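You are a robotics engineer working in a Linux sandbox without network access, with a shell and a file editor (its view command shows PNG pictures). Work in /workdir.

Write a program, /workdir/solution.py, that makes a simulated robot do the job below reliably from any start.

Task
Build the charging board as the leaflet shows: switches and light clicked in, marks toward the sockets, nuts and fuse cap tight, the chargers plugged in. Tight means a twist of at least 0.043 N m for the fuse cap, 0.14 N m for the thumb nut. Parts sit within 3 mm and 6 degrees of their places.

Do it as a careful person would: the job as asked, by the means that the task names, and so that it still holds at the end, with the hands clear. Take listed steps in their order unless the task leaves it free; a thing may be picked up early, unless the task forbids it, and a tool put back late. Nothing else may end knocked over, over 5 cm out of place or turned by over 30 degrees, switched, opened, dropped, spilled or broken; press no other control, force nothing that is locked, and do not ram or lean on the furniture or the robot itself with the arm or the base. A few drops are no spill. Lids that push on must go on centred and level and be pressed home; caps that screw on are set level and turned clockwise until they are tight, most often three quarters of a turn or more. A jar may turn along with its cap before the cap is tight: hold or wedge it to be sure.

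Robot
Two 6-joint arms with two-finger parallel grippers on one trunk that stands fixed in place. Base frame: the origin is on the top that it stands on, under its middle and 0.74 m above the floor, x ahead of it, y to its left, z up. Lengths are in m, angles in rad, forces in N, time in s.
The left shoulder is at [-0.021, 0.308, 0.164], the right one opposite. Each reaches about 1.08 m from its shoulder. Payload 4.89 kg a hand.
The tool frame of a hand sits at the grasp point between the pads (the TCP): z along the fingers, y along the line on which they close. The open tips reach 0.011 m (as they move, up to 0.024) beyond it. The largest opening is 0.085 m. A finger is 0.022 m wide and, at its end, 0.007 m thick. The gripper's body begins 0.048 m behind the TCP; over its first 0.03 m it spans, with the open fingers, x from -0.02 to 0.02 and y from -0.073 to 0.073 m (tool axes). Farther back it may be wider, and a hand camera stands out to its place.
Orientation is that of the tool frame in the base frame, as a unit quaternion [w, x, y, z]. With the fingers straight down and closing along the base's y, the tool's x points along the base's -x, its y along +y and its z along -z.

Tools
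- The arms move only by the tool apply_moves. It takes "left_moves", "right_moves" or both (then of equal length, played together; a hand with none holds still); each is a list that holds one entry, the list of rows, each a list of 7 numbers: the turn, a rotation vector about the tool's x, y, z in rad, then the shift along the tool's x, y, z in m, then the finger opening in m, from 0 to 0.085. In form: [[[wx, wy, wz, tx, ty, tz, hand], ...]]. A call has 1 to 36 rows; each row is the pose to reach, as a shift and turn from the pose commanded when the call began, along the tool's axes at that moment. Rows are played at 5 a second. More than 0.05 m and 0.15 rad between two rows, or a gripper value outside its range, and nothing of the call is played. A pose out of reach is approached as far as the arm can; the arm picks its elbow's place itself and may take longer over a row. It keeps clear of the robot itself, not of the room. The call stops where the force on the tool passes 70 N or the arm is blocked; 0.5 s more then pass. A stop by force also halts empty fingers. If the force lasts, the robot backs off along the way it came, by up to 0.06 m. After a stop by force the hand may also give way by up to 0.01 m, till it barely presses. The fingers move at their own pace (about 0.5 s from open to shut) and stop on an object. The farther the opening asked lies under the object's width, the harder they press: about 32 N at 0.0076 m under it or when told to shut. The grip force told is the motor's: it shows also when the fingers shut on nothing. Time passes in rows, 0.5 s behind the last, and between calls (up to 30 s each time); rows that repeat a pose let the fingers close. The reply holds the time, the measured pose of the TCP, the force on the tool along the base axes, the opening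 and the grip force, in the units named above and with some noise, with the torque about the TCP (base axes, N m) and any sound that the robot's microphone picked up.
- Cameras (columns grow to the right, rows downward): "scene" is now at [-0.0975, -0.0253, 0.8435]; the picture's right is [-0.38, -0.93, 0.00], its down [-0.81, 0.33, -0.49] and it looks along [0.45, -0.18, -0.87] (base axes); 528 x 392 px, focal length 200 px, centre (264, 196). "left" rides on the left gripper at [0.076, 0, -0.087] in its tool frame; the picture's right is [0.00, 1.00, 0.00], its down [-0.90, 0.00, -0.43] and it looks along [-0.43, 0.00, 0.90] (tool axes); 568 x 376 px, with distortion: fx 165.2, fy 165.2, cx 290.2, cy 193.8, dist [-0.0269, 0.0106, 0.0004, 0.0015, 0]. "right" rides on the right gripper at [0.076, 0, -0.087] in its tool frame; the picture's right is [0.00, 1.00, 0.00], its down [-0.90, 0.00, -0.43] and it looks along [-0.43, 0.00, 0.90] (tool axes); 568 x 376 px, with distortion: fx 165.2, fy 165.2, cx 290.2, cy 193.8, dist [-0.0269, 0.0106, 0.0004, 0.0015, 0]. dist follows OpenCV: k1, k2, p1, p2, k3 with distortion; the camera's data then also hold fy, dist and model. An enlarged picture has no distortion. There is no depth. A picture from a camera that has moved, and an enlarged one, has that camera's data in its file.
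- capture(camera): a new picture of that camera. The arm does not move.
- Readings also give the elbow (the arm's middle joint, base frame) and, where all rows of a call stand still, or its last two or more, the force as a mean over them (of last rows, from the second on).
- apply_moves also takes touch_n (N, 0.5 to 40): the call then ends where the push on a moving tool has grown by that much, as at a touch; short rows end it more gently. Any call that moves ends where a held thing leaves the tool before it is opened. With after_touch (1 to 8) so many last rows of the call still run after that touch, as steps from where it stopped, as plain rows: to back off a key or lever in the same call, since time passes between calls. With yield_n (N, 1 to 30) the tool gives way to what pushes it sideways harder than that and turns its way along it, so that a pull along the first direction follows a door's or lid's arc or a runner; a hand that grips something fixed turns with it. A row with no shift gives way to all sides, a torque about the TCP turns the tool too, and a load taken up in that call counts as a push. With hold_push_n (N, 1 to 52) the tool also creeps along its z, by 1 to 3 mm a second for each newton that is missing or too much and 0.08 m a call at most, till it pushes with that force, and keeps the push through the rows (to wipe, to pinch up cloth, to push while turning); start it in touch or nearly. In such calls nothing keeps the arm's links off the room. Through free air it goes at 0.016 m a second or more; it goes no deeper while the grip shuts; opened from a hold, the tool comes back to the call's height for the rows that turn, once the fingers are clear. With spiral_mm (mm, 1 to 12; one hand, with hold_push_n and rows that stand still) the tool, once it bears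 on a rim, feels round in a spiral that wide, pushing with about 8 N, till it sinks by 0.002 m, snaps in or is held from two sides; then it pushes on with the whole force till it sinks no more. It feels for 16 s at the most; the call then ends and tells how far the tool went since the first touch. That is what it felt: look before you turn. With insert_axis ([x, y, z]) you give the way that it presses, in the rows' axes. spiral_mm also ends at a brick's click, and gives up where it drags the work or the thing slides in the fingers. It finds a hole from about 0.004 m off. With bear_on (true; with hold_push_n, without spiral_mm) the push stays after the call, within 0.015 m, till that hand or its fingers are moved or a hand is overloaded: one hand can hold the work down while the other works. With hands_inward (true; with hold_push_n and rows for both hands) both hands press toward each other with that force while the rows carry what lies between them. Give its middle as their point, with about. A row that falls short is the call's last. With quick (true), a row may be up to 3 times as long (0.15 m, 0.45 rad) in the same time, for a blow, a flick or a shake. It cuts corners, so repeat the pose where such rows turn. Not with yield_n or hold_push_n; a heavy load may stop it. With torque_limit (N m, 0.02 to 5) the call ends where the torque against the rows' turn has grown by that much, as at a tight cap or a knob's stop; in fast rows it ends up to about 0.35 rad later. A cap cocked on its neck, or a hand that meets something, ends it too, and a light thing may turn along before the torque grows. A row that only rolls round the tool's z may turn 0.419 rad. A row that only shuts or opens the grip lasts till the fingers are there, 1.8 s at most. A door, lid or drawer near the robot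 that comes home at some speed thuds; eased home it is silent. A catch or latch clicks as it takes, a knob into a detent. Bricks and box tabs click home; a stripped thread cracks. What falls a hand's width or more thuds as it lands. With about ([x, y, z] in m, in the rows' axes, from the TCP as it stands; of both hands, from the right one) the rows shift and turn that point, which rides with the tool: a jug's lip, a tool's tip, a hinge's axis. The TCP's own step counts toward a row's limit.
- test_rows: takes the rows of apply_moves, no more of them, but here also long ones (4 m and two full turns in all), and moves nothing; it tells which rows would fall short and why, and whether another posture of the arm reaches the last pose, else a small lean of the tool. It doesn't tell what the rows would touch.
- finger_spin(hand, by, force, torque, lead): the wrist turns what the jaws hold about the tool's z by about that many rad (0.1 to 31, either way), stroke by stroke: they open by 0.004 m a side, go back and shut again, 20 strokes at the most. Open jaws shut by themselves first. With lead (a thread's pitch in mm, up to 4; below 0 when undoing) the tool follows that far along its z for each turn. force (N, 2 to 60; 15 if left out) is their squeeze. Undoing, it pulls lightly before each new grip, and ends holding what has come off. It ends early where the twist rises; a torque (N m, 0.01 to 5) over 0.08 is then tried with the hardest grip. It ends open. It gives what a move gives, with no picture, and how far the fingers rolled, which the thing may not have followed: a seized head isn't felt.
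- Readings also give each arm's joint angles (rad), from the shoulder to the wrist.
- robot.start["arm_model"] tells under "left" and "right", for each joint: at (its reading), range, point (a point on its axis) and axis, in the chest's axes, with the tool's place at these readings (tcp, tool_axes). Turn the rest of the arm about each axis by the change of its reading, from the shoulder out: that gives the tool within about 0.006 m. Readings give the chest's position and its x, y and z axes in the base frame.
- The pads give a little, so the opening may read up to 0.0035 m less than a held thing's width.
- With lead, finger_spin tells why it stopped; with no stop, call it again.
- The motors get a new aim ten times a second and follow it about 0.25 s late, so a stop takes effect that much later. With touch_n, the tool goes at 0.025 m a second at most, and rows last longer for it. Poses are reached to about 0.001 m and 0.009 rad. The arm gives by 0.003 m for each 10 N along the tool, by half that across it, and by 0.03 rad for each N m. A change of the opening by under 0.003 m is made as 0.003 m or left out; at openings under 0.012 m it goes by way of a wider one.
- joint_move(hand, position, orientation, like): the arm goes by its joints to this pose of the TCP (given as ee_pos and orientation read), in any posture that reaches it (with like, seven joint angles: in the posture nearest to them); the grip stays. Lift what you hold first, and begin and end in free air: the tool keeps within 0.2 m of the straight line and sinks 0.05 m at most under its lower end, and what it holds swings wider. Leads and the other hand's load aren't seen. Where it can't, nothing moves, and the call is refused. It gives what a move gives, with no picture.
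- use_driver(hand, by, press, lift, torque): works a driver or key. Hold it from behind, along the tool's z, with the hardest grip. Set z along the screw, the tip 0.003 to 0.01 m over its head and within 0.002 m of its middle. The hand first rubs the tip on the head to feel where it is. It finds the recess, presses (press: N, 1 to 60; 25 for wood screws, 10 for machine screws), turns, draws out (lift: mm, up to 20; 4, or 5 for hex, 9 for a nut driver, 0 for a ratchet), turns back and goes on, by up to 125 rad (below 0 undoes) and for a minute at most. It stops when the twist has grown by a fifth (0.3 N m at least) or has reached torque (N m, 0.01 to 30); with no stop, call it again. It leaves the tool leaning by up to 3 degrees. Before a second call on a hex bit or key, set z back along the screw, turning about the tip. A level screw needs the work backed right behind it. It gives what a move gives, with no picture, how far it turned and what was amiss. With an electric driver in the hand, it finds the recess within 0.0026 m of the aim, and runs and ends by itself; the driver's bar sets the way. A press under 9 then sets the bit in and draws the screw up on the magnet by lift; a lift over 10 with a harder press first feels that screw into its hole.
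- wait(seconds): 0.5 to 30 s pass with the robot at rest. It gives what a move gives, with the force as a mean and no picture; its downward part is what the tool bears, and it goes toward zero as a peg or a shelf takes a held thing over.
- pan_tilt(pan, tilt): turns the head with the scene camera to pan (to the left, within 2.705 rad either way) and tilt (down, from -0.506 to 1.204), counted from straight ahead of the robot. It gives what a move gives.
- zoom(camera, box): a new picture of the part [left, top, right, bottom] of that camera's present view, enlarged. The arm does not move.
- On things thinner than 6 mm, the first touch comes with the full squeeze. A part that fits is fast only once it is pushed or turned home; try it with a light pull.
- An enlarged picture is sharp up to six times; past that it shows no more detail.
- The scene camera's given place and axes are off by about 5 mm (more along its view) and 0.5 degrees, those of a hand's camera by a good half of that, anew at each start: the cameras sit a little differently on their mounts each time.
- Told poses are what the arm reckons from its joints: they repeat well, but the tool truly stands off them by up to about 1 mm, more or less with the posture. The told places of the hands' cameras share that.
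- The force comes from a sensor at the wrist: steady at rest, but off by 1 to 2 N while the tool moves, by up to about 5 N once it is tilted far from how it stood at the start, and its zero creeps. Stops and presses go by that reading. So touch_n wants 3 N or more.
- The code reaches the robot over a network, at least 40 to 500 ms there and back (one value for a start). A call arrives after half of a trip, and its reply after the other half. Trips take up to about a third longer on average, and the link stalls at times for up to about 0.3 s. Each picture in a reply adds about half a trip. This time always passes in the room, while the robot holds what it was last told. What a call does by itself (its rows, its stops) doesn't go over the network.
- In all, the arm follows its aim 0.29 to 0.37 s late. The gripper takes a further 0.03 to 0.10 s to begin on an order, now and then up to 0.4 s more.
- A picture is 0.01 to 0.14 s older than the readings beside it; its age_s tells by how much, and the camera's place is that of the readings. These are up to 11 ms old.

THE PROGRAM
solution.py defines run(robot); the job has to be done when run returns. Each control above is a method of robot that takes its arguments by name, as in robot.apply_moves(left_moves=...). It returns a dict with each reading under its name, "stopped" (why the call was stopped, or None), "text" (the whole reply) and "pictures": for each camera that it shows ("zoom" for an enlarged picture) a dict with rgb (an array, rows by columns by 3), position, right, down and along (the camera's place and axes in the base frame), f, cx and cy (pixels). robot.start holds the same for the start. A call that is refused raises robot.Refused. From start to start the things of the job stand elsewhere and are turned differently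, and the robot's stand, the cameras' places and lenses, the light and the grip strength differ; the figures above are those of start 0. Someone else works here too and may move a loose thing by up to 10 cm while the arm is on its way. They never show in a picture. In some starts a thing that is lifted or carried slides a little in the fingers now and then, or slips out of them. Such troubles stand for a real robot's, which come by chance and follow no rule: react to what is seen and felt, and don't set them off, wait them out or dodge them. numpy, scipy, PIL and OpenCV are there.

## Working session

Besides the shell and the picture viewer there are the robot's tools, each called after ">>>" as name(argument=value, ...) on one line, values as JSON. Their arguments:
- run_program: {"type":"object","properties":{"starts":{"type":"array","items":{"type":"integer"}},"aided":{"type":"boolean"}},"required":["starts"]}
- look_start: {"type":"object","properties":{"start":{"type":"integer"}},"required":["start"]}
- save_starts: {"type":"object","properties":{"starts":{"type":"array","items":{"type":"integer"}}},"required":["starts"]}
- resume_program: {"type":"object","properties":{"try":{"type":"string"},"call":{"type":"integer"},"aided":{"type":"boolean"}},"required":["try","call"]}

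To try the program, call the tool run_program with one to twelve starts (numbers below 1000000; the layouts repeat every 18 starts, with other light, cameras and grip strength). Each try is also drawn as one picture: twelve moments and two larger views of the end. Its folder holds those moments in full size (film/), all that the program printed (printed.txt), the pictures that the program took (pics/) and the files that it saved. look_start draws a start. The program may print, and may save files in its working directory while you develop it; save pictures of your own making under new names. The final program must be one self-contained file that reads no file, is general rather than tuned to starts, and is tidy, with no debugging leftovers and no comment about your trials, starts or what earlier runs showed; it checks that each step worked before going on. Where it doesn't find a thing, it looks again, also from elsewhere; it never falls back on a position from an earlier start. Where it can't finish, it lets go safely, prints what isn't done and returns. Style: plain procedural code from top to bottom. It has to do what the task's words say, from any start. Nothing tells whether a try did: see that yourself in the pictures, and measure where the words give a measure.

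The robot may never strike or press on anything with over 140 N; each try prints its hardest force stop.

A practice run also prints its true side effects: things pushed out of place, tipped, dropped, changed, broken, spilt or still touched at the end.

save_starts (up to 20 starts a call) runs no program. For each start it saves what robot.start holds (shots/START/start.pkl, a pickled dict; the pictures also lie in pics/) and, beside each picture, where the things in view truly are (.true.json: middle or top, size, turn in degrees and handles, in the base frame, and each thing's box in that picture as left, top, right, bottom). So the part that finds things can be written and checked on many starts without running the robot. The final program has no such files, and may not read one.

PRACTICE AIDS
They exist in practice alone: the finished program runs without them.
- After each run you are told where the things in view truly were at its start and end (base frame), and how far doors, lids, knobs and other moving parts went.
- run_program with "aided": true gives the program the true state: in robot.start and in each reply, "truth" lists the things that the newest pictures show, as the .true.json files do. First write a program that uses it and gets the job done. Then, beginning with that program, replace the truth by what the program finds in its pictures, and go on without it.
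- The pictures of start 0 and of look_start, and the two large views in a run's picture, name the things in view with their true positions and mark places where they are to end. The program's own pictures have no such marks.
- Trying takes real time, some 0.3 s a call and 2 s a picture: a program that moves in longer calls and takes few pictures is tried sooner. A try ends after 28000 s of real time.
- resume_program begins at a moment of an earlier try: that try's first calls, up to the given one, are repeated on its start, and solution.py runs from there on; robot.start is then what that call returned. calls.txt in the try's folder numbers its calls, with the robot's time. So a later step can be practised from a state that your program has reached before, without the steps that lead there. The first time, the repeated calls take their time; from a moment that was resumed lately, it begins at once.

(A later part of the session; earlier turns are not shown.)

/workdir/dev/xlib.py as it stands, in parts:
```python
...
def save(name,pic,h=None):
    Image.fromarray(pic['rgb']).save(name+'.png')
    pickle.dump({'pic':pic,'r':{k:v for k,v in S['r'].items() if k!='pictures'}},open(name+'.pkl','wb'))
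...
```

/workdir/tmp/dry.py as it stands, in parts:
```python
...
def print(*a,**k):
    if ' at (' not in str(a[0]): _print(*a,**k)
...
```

View /workdir/runs/030_start104/film.png

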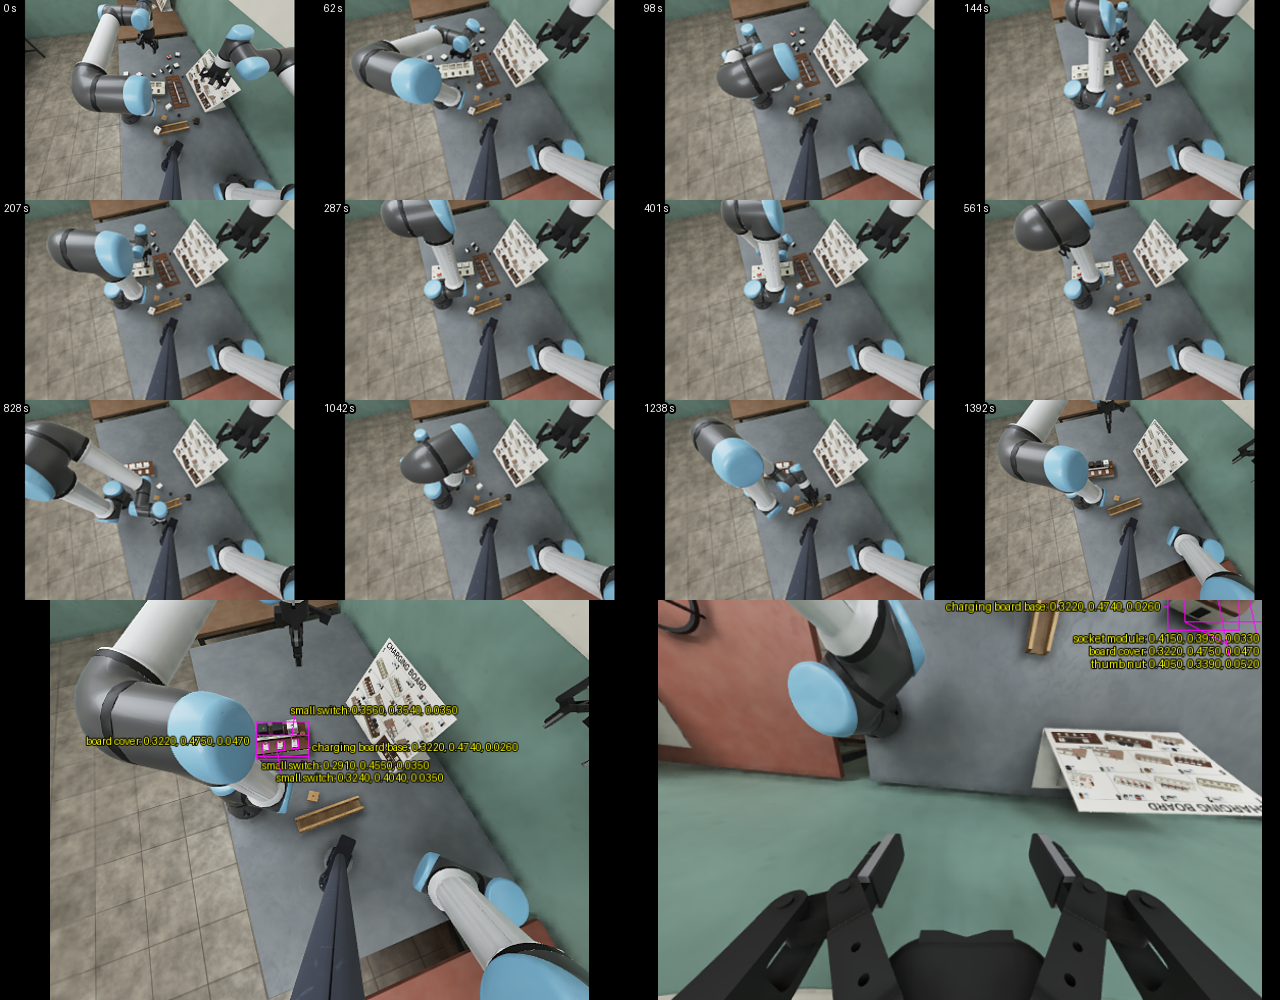

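View /workdir/runs/030_start105/film.png

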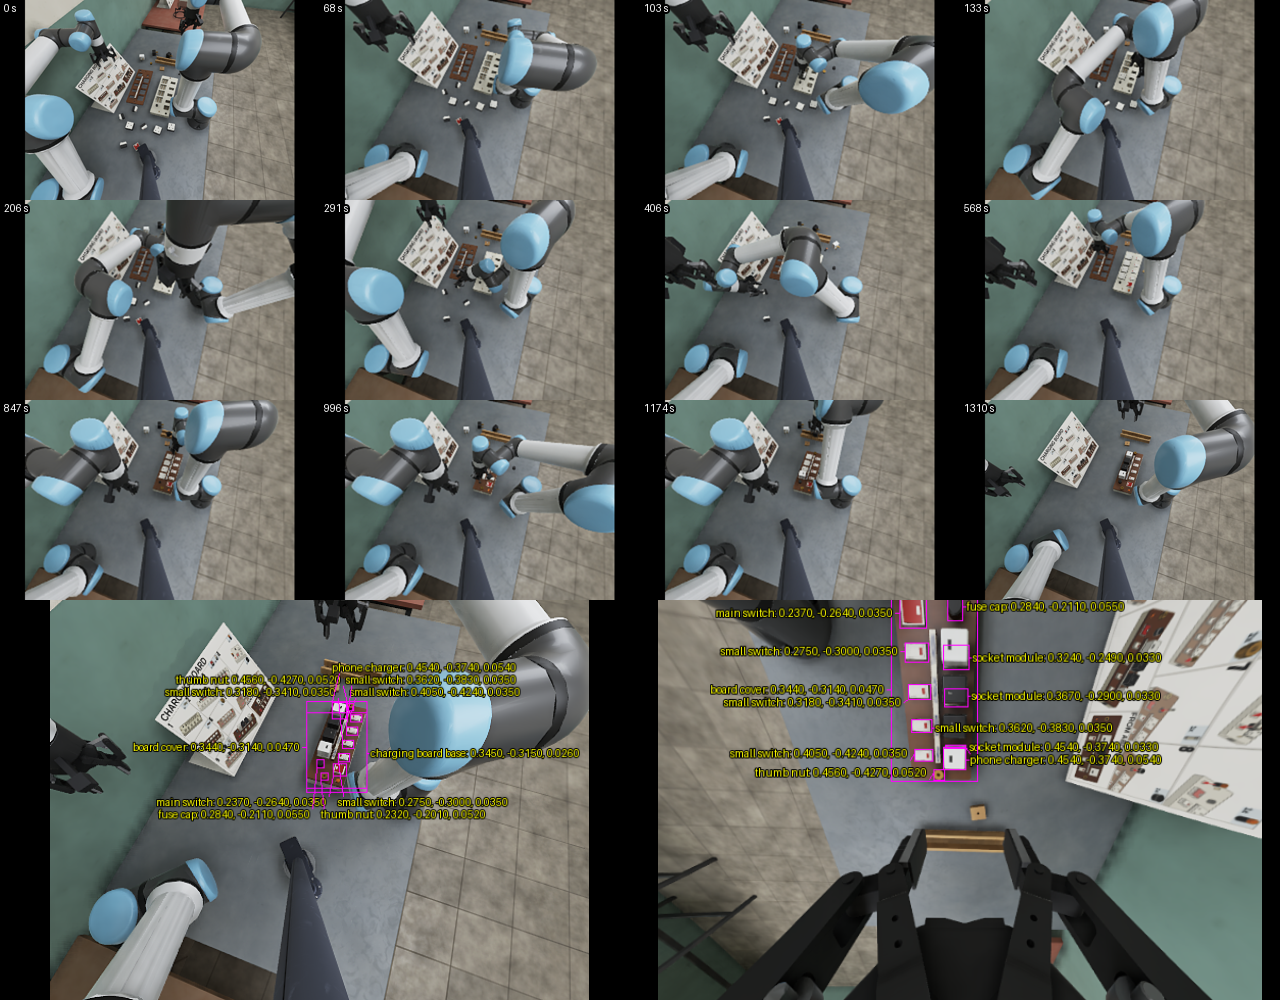

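View /workdir/runs/030_start106/film.png

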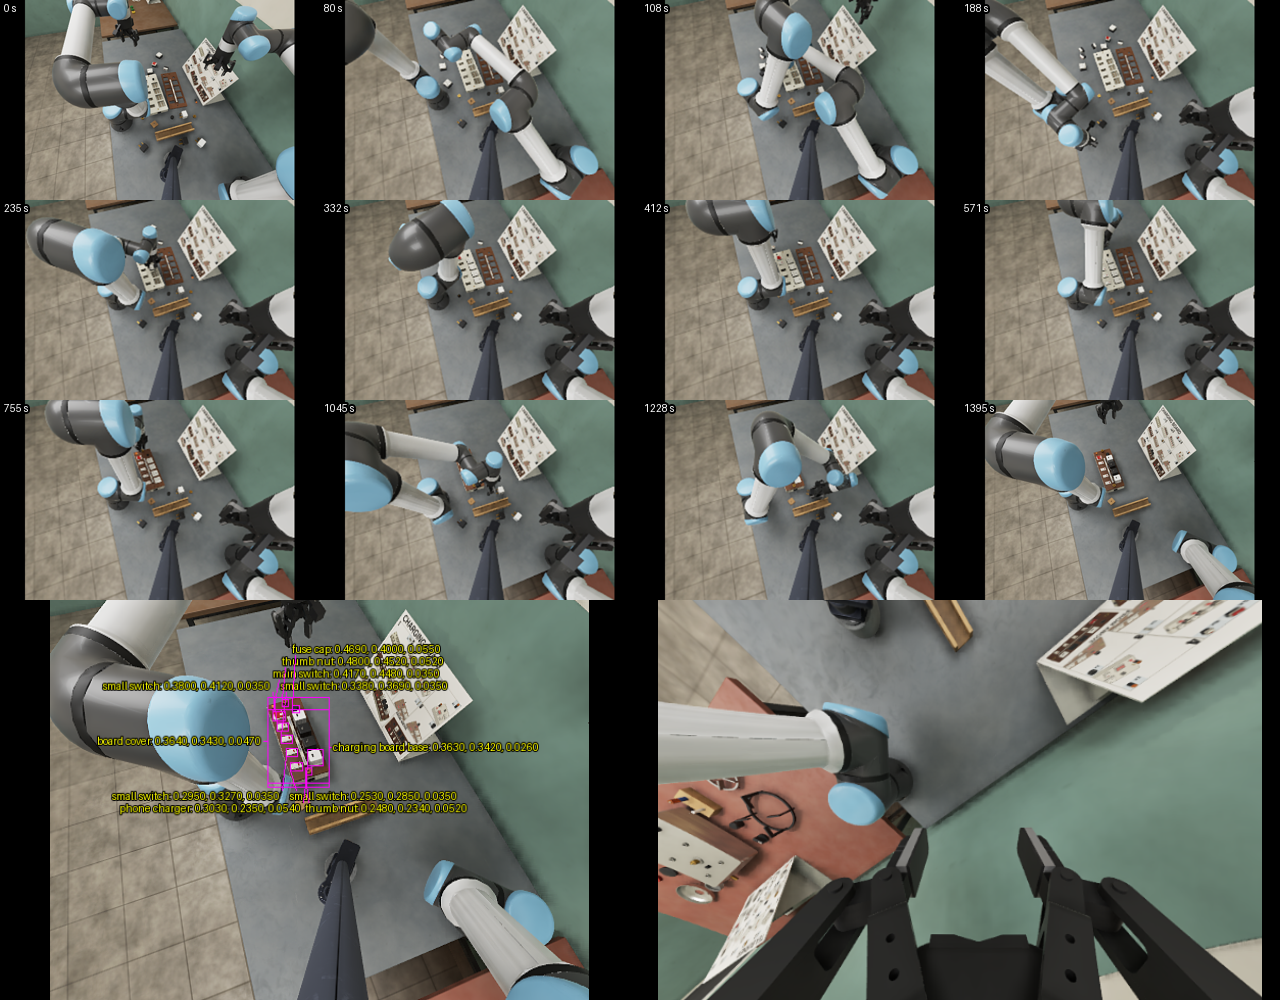

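View /workdir/runs/030_start107/film.png

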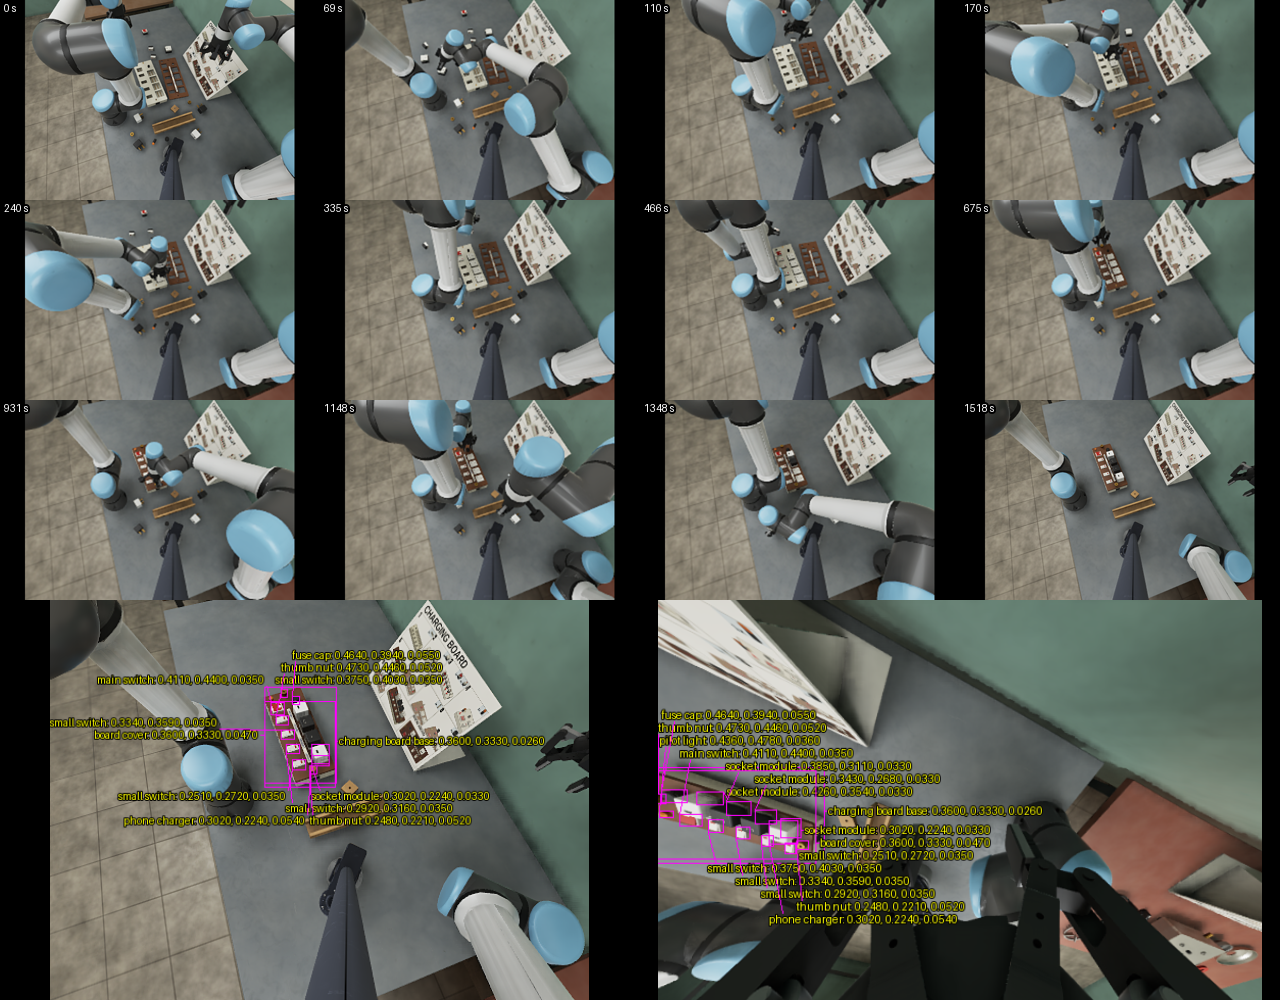

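```bash
cd /workdir; cat > tmp/after.py <<'EOF'
import sys, glob, os, json
from PIL import Image, ImageDraw
# pictures that follow a fitting: a zoom right after five or more moving calls
rows=[]
for d in sys.argv[2:]:
    calls=[l.split() for l in open(d+'/calls.txt')]
    names=[c[3] for c in calls]
    pics=sorted(glob.glob(d+'/pics/*_zoom.png'), key=lambda f:int(os.path.basename(f).split('_')[0]))
    zooms=[i for i,n in enumerate(names) if n=='zoom']
    assert len(pics)==len(zooms),(len(pics),len(zooms))
    sel=[p for i,p in zip(zooms,pics) if i>5 and all(n in('apply_moves','finger_spin') for n in names[i-4:i])]
    print(d,len(sel))
    rows.append((d,sel[-10:]))
w,h=284,188
M=Image.new('RGB',(w*5,h*2*len(rows)))
for r,(d,sel) in enumerate(rows):
    for k,p in enumerate(sel):
        im=Image.open(p).convert('RGB').resize((w,h)); ImageDraw.Draw(im).text((3,3),d[-3:]+' '+os.path.basename(p)[:3],fill=(255,255,0))
        M.paste(im,((k%5)*w,(2*r+k//5)*h))
M.save(sys.argv[1])
EOF
python tmp/after.py tmp/a1.png runs/030_start10[4-7]; python tmp/after.py tmp/a0.png runs/029_start10[0-3]
```

```text
runs/030_start104 19
runs/030_start105 19
runs/030_start106 19
runs/030_start107 19
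runs/029_start100 19
runs/029_start101 19
runs/029_start102 19
runs/029_start103 19
```

View /workdir/tmp/a1.png

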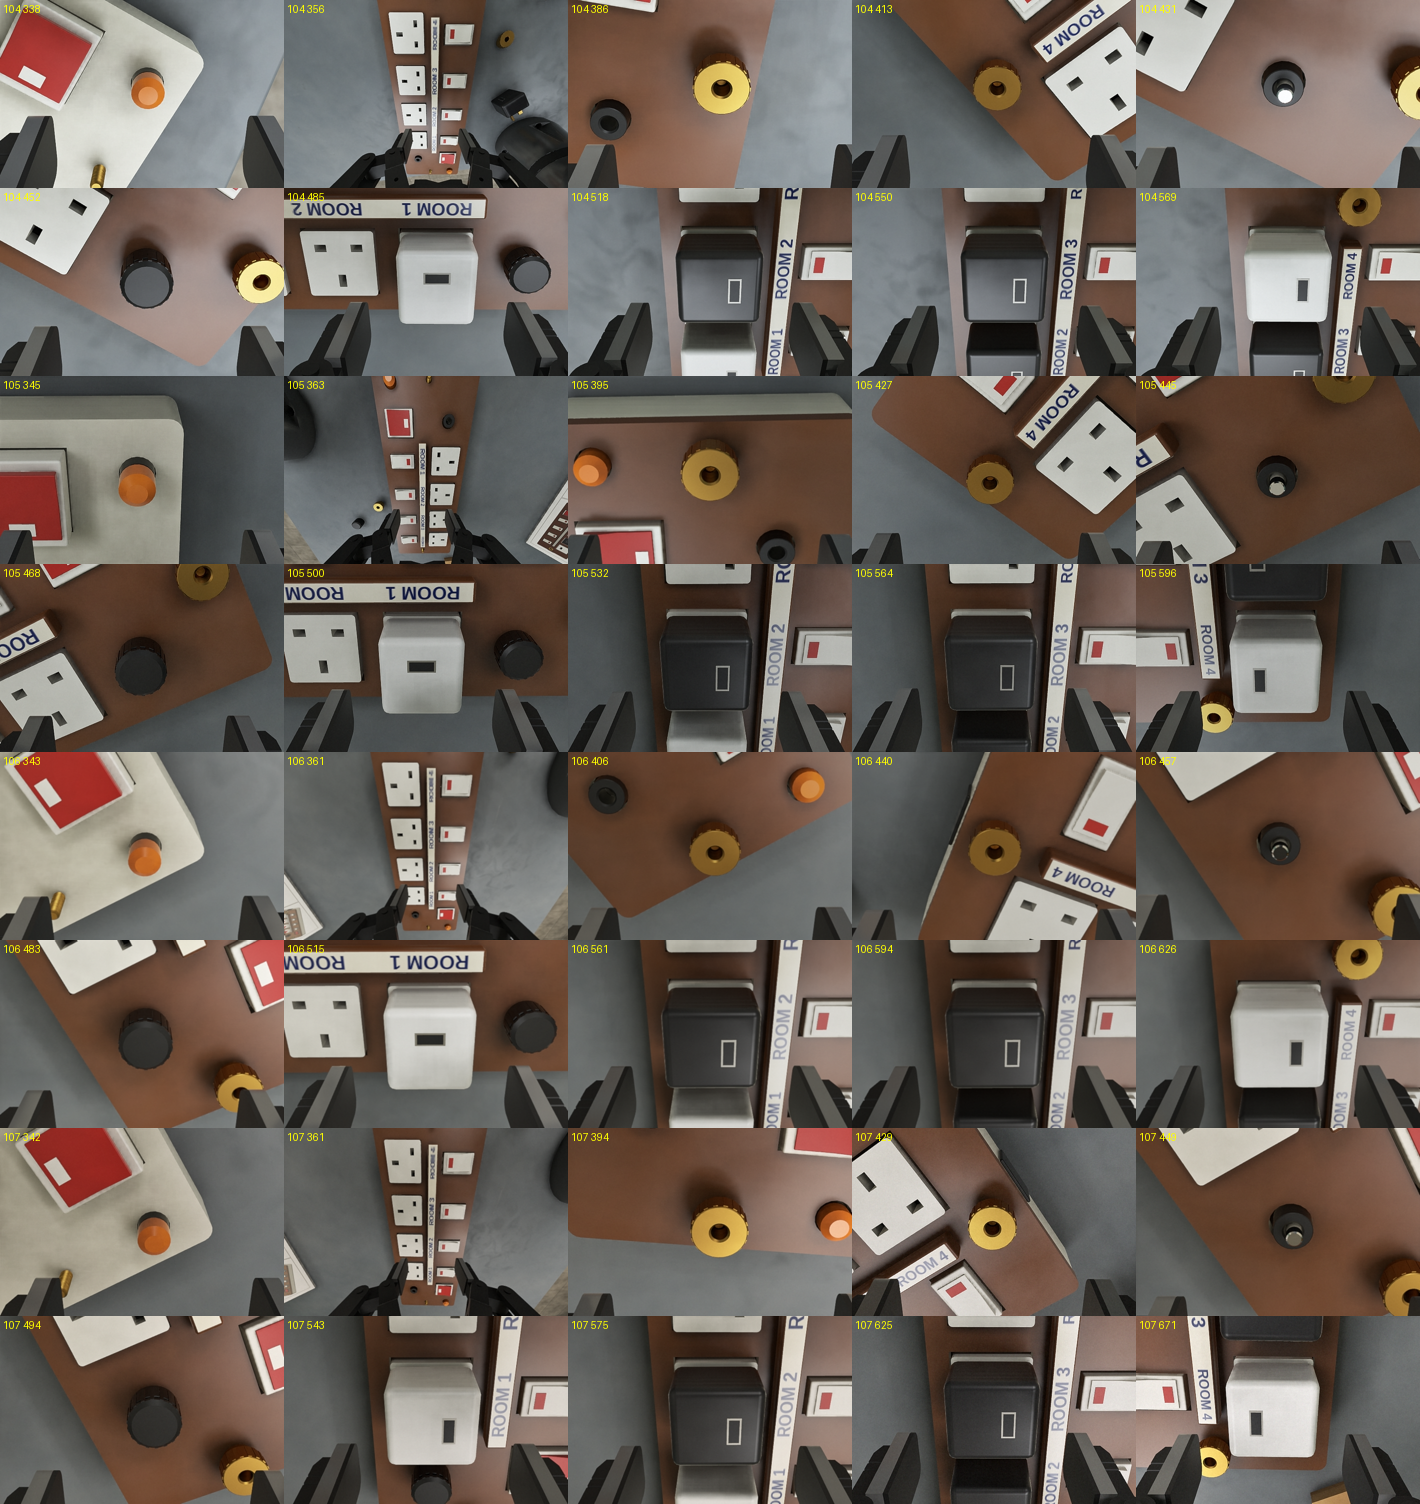

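View /workdir/tmp/a0.png

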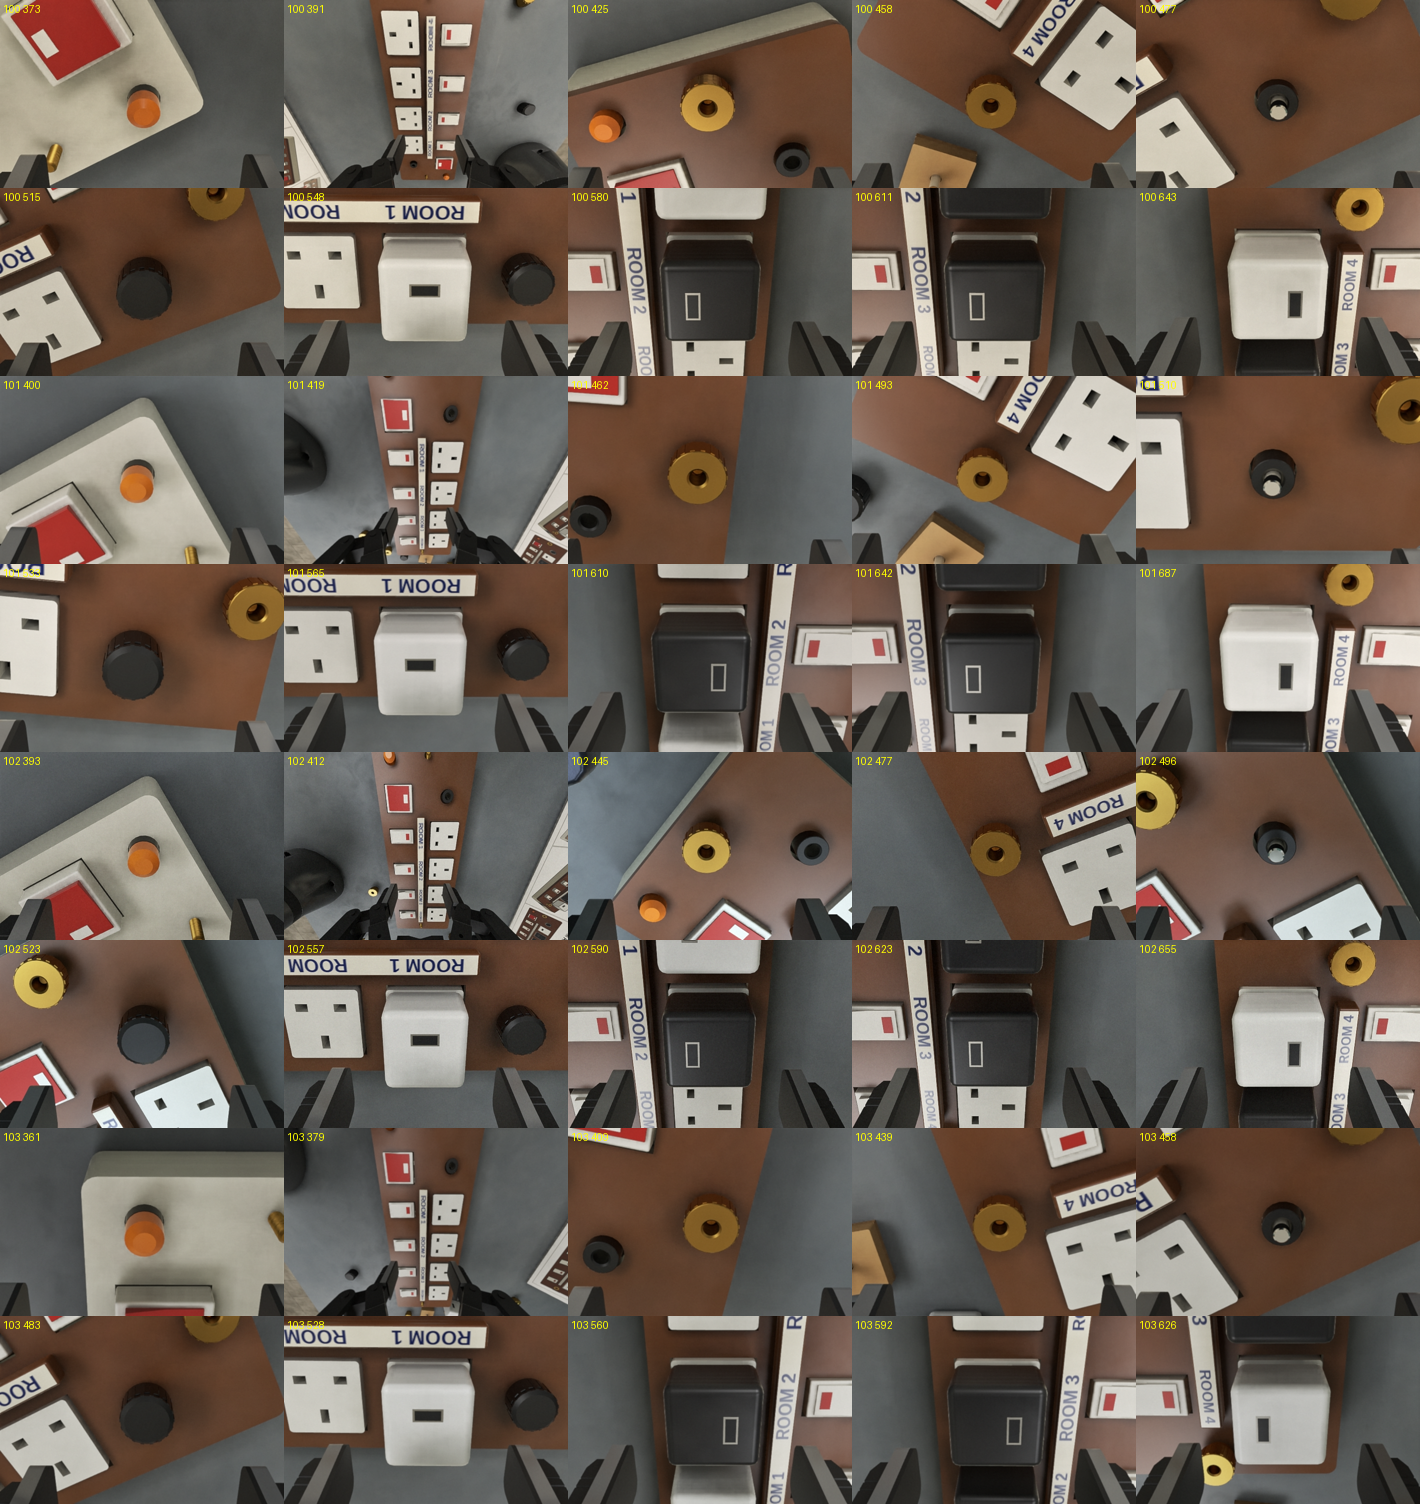

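>>> run_program(starts=[108,109,110,117])

```text
start 108: the program ran to its end; ended at 1610 s after 608 calls; force stops 0; side effects: none; picture: runs/031_start108/film.png
truly, at the start (base frame, m): charging board base middle [0.365, -0.344, 0.026], turned -45.0 degrees; socket module middle [0.052, -0.138, 0.015], turned -174.0 degrees; socket module middle [0.158, -0.352, 0.015], turned -29.0 degrees; socket module middle [0.2, -0.199, 0.015], turned -44.0 degrees; socket module middle [0.401, 0.077, 0.015], turned -58.0 degrees; board cover middle [0.488, -0.205, 0.011], turned -47.0 degrees; fuse middle [0.523, -0.504, 0.017], turned -39.0 degrees; small switch middle [0.262, -0.4, 0.011], turned 94.0 degrees; small switch middle [0.212, -0.02, 0.011], turned 30.0 degrees; small switch middle [0.305, -0.024, 0.011], turned 60.0 degrees; small switch middle [0.246, -0.116, 0.011], turned 49.0 degrees; main switch middle [0.102, -0.226, 0.017], turned 100.0 degrees; pilot light middle [0.693, -0.33, 0.007], turned -102.0 degrees; thumb nut middle [0.503, -0.559, 0.009], turned 123.0 degrees; thumb nut middle [0.381, -0.501, 0.009], turned 57.0 degrees; fuse cap middle [0.647, -0.394, 0.01], turned 29.0 degrees
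truly, at the end (base frame, m): charging board base middle [0.361, -0.349, 0.026], turned -46.0 degrees; socket module middle [0.426, -0.368, 0.033], turned -46.0 degrees; socket module middle [0.342, -0.282, 0.033], turned -46.0 degrees; socket module middle [0.384, -0.325, 0.033], turned -46.0 degrees; socket module middle [0.467, -0.411, 0.033], turned -46.0 degrees; board cover middle [0.359, -0.348, 0.047], turned -46.0 degrees; small switch middle [0.292, -0.331, 0.035], turned -46.0 degrees; small switch middle [0.417, -0.46, 0.035], turned -46.0 degrees; small switch middle [0.375, -0.417, 0.035], turned -46.0 degrees; small switch middle [0.333, -0.374, 0.035], turned -46.0 degrees; main switch middle [0.255, -0.294, 0.035], turned -46.0 degrees; thumb nut middle [0.468, -0.465, 0.052], turned 134.0 degrees; thumb nut middle [0.252, -0.231, 0.052], turned 123.0 degrees; fuse cap middle [0.304, -0.243, 0.055], turned 63.0 degrees; phone charger middle [0.467, -0.411, 0.054], turned -46.0 degrees; phone charger middle [0.426, -0.368, 0.054], turned -46.0 degrees
socket at (-60, 33) mm
socket at (0, 33) mm
socket at (60, 33) mm
socket at (120, 33) mm
main switch at (-112, -37) mm
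small switch at (-60, -37) mm
small switch at (0, -37) mm
small switch at (60, -37) mm
small switch at (120, -37) mm
pilot light at (-157, -45) mm
cover at (0, 0) mm
thumb nut at (-159, 4) mm
thumb nut at (159, -4) mm
fuse at (-115, 33) mm
fuse cap at (-115, 33) mm
white charger at (-60, 33) mm
black charger at (0, 33) mm
black charger at (60, 33) mm
white charger at (120, 33) mm
the board is built

start 109: the program ran to its end; ended at 1362 s after 572 calls; force stops 0; side effects: none; picture: runs/031_start109/film.png
truly, at the start (base frame, m): charging board base middle [0.385, -0.344, 0.026], turned -45.0 degrees; socket module middle [0.243, -0.459, 0.015], turned 111.0 degrees; socket module middle [0.002, -0.113, 0.015], turned 60.0 degrees; socket module middle [0.378, -0.006, 0.015], turned 154.0 degrees; socket module middle [0.119, -0.254, 0.015], turned 151.0 degrees; board cover middle [0.482, -0.225, 0.011], turned -45.0 degrees; fuse middle [0.478, -0.562, 0.017], turned -49.0 degrees; small switch middle [0.295, -0.046, 0.011], turned 99.0 degrees; small switch middle [0.276, 0.03, 0.011], turned -161.0 degrees; small switch middle [0.129, -0.079, 0.011], turned 148.0 degrees; small switch middle [0.192, 0.076, 0.011], turned 40.0 degrees; main switch middle [0.223, -0.173, 0.017], turned -66.0 degrees; pilot light middle [0.593, -0.391, 0.007], turned -133.0 degrees; thumb nut middle [0.462, -0.621, 0.009], turned -7.0 degrees; thumb nut middle [0.225, -0.342, 0.009], turned -97.0 degrees; fuse cap middle [0.678, -0.327, 0.01], turned 69.0 degrees
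truly, at the end (base frame, m): charging board base middle [0.384, -0.345, 0.026], turned -45.0 degrees; socket module middle [0.365, -0.278, 0.033], turned -45.0 degrees; socket module middle [0.492, -0.405, 0.033], turned -45.0 degrees; socket module middle [0.45, -0.363, 0.033], turned -45.0 degrees; socket module middle [0.407, -0.321, 0.033], turned -45.0 degrees; board cover middle [0.384, -0.345, 0.047], turned -45.0 degrees; fuse middle [0.325, -0.239, 0.045], turned -15.0 degrees; small switch middle [0.315, -0.328, 0.035], turned -45.0 degrees; small switch middle [0.4, -0.412, 0.035], turned -45.0 degrees; small switch middle [0.357, -0.37, 0.035], turned -45.0 degrees; small switch middle [0.442, -0.455, 0.035], turned -45.0 degrees; main switch middle [0.278, -0.291, 0.035], turned -45.0 degrees; pilot light middle [0.24, -0.265, 0.035], turned -135.0 degrees; thumb nut middle [0.493, -0.459, 0.052], turned 1.0 degrees; thumb nut middle [0.273, -0.229, 0.052], turned -95.0 degrees; fuse cap middle [0.325, -0.239, 0.055], turned 69.0 degrees
socket at (-60, 33) mm
socket at (0, 33) mm
socket at (60, 33) mm
socket at (120, 33) mm
main switch at (-112, -37) mm
small switch at (-60, -37) mm
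small switch at (0, -37) mm
small switch at (60, -37) mm
small switch at (120, -37) mm
pilot light at (-157, -45) mm
cover at (0, 0) mm
thumb nut at (-159, 4) mm
thumb nut at (159, -4) mm
fuse at (-115, 33) mm
fuse cap at (-115, 33) mm
white charger at (-60, 33) mm
black charger at (0, 33) mm
black charger at (60, 33) mm
  trouble: the black charger is not where it was seen
white charger at (120, 33) mm
the board is built

start 110: the program ran to its end; ended at 1536 s after 674 calls; force stops 0; side effects: none; picture: runs/031_start110/film.png
truly, at the start (base frame, m): charging board base middle [0.365, -0.344, 0.026], turned -45.0 degrees; socket module middle [0.286, -0.477, 0.015], turned 138.0 degrees; socket module middle [0.107, -0.055, 0.015], turned 113.0 degrees; socket module middle [0.193, -0.415, 0.015], turned 135.0 degrees; socket module middle [0.25, -0.1, 0.015], turned -127.0 degrees; board cover middle [0.468, -0.21, 0.011], turned -47.0 degrees; fuse middle [0.41, -0.555, 0.017], turned -72.0 degrees; small switch middle [0.161, -0.124, 0.011], turned -63.0 degrees; small switch middle [0.226, -0.174, 0.011], turned -146.0 degrees; small switch middle [0.075, -0.297, 0.011], turned 51.0 degrees; small switch middle [0.141, -0.327, 0.011], turned 50.0 degrees; main switch middle [0.223, 0.083, 0.017], turned -165.0 degrees; pilot light middle [0.754, -0.542, 0.007], turned 155.0 degrees; thumb nut middle [0.658, -0.42, 0.009], turned -81.0 degrees; thumb nut middle [0.487, -0.578, 0.009], turned 122.0 degrees; fuse cap middle [0.46, -0.659, 0.01], turned -56.0 degrees
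truly, at the end (base frame, m): charging board base middle [0.363, -0.344, 0.026], turned -45.0 degrees; socket module middle [0.343, -0.278, 0.033], turned -45.0 degrees; socket module middle [0.471, -0.404, 0.033], turned -45.0 degrees; socket module middle [0.385, -0.32, 0.033], turned -45.0 degrees; socket module middle [0.428, -0.362, 0.033], turned -45.0 degrees; board cover middle [0.361, -0.343, 0.047], turned -45.0 degrees; fuse middle [0.303, -0.239, 0.045], turned -15.0 degrees; small switch middle [0.379, -0.412, 0.035], turned -45.0 degrees; small switch middle [0.293, -0.327, 0.035], turned -45.0 degrees; small switch middle [0.421, -0.454, 0.035], turned -45.0 degrees; small switch middle [0.336, -0.369, 0.035], turned -44.0 degrees; main switch middle [0.256, -0.291, 0.035], turned -45.0 degrees; pilot light middle [0.219, -0.265, 0.035], turned -175.0 degrees; thumb nut middle [0.472, -0.458, 0.052], turned -136.0 degrees; thumb nut middle [0.252, -0.229, 0.052], turned 160.0 degrees; fuse cap middle [0.303, -0.239, 0.055], turned 8.0 degrees
socket at (-60, 33) mm
socket at (0, 33) mm
socket at (60, 33) mm
socket at (120, 33) mm
main switch at (-112, -37) mm
small switch at (-60, -37) mm
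small switch at (0, -37) mm
small switch at (60, -37) mm
small switch at (120, -37) mm
pilot light at (-157, -45) mm
cover at (0, 0) mm
thumb nut at (-159, 4) mm
thumb nut at (159, -4) mm
fuse at (-115, 33) mm
fuse cap at (-115, 33) mm
white charger at (-60, 33) mm
black charger at (0, 33) mm
black charger at (60, 33) mm
white charger at (120, 33) mm
the board is built

start 117: the program ran to its end; ended at 1452 s after 616 calls; force stops 0; side effects: none; picture: runs/031_start117/film.png
truly, at the start (base frame, m): charging board base middle [0.376, 0.338, 0.026], turned -134.0 degrees; socket module middle [0.281, 0.476, 0.015], turned -29.0 degrees; socket module middle [0.376, 0.649, 0.015], turned 117.0 degrees; socket module middle [0.688, 0.466, 0.015], turned 115.0 degrees; socket module middle [0.669, 0.579, 0.015], turned -114.0 degrees; board cover middle [0.518, 0.224, 0.011], turned -133.0 degrees; small switch middle [0.389, 0.528, 0.011], turned 102.0 degrees; small switch middle [0.467, 0.571, 0.011], turned -55.0 degrees; small switch middle [0.781, 0.393, 0.011], turned 105.0 degrees; small switch middle [0.574, 0.448, 0.011], turned -46.0 degrees; main switch middle [0.28, 0.571, 0.017], turned 45.0 degrees; pilot light middle [0.174, 0.195, 0.007], turned -20.0 degrees; thumb nut middle [0.027, 0.109, 0.009], turned 125.0 degrees; thumb nut middle [0.239, 0.396, 0.009], turned -167.0 degrees; fuse cap middle [0.171, 0.3, 0.01], turned -126.0 degrees; phone charger middle [0.204, -0.104, 0.021], turned -24.0 degrees
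truly, at the end (base frame, m): charging board base middle [0.373, 0.339, 0.026], turned -135.0 degrees; socket module middle [0.441, 0.359, 0.033], turned -135.0 degrees; socket module middle [0.398, 0.316, 0.033], turned -135.0 degrees; socket module middle [0.356, 0.274, 0.033], turned -135.0 degrees; socket module middle [0.313, 0.231, 0.033], turned -135.0 degrees; board cover middle [0.374, 0.339, 0.047], turned -135.0 degrees; small switch middle [0.39, 0.408, 0.035], turned -135.0 degrees; small switch middle [0.306, 0.323, 0.035], turned -135.0 degrees; small switch middle [0.263, 0.28, 0.035], turned -135.0 degrees; small switch middle [0.348, 0.366, 0.035], turned -135.0 degrees; main switch middle [0.427, 0.445, 0.035], turned -135.0 degrees; pilot light middle [0.453, 0.483, 0.035], turned 132.0 degrees; thumb nut middle [0.259, 0.23, 0.052], turned 175.0 degrees; thumb nut middle [0.489, 0.449, 0.052], turned 144.0 degrees; fuse cap middle [0.479, 0.398, 0.055], turned -92.0 degrees; phone charger middle [0.313, 0.231, 0.054], turned -135.0 degrees
socket at (-60, 33) mm
socket at (0, 33) mm
socket at (60, 33) mm
socket at (120, 33) mm
  trouble: the left arm did not arrive: stopped in row 5 (left hand): the held thing left the tool; the commanded pose is now the measured one
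main switch at (-112, -37) mm
small switch at (-60, -37) mm
small switch at (0, -37) mm
small switch at (60, -37) mm
small switch at (120, -37) mm
pilot light at (-157, -45) mm
cover at (0, 0) mm
thumb nut at (-159, 4) mm
thumb nut at (159, -4) mm
fuse at (-115, 33) mm
fuse cap at (-115, 33) mm
white charger at (-60, 33) mm
black charger at (0, 33) mm
black charger at (60, 33) mm
white charger at (120, 33) mm
the board is built
```

```bash
cd /workdir; python tmp/after.py tmp/a2.png runs/031_start1*
```

```text
runs/031_start108 19
runs/031_start109 19
runs/031_start110 19
runs/031_start117 19
```

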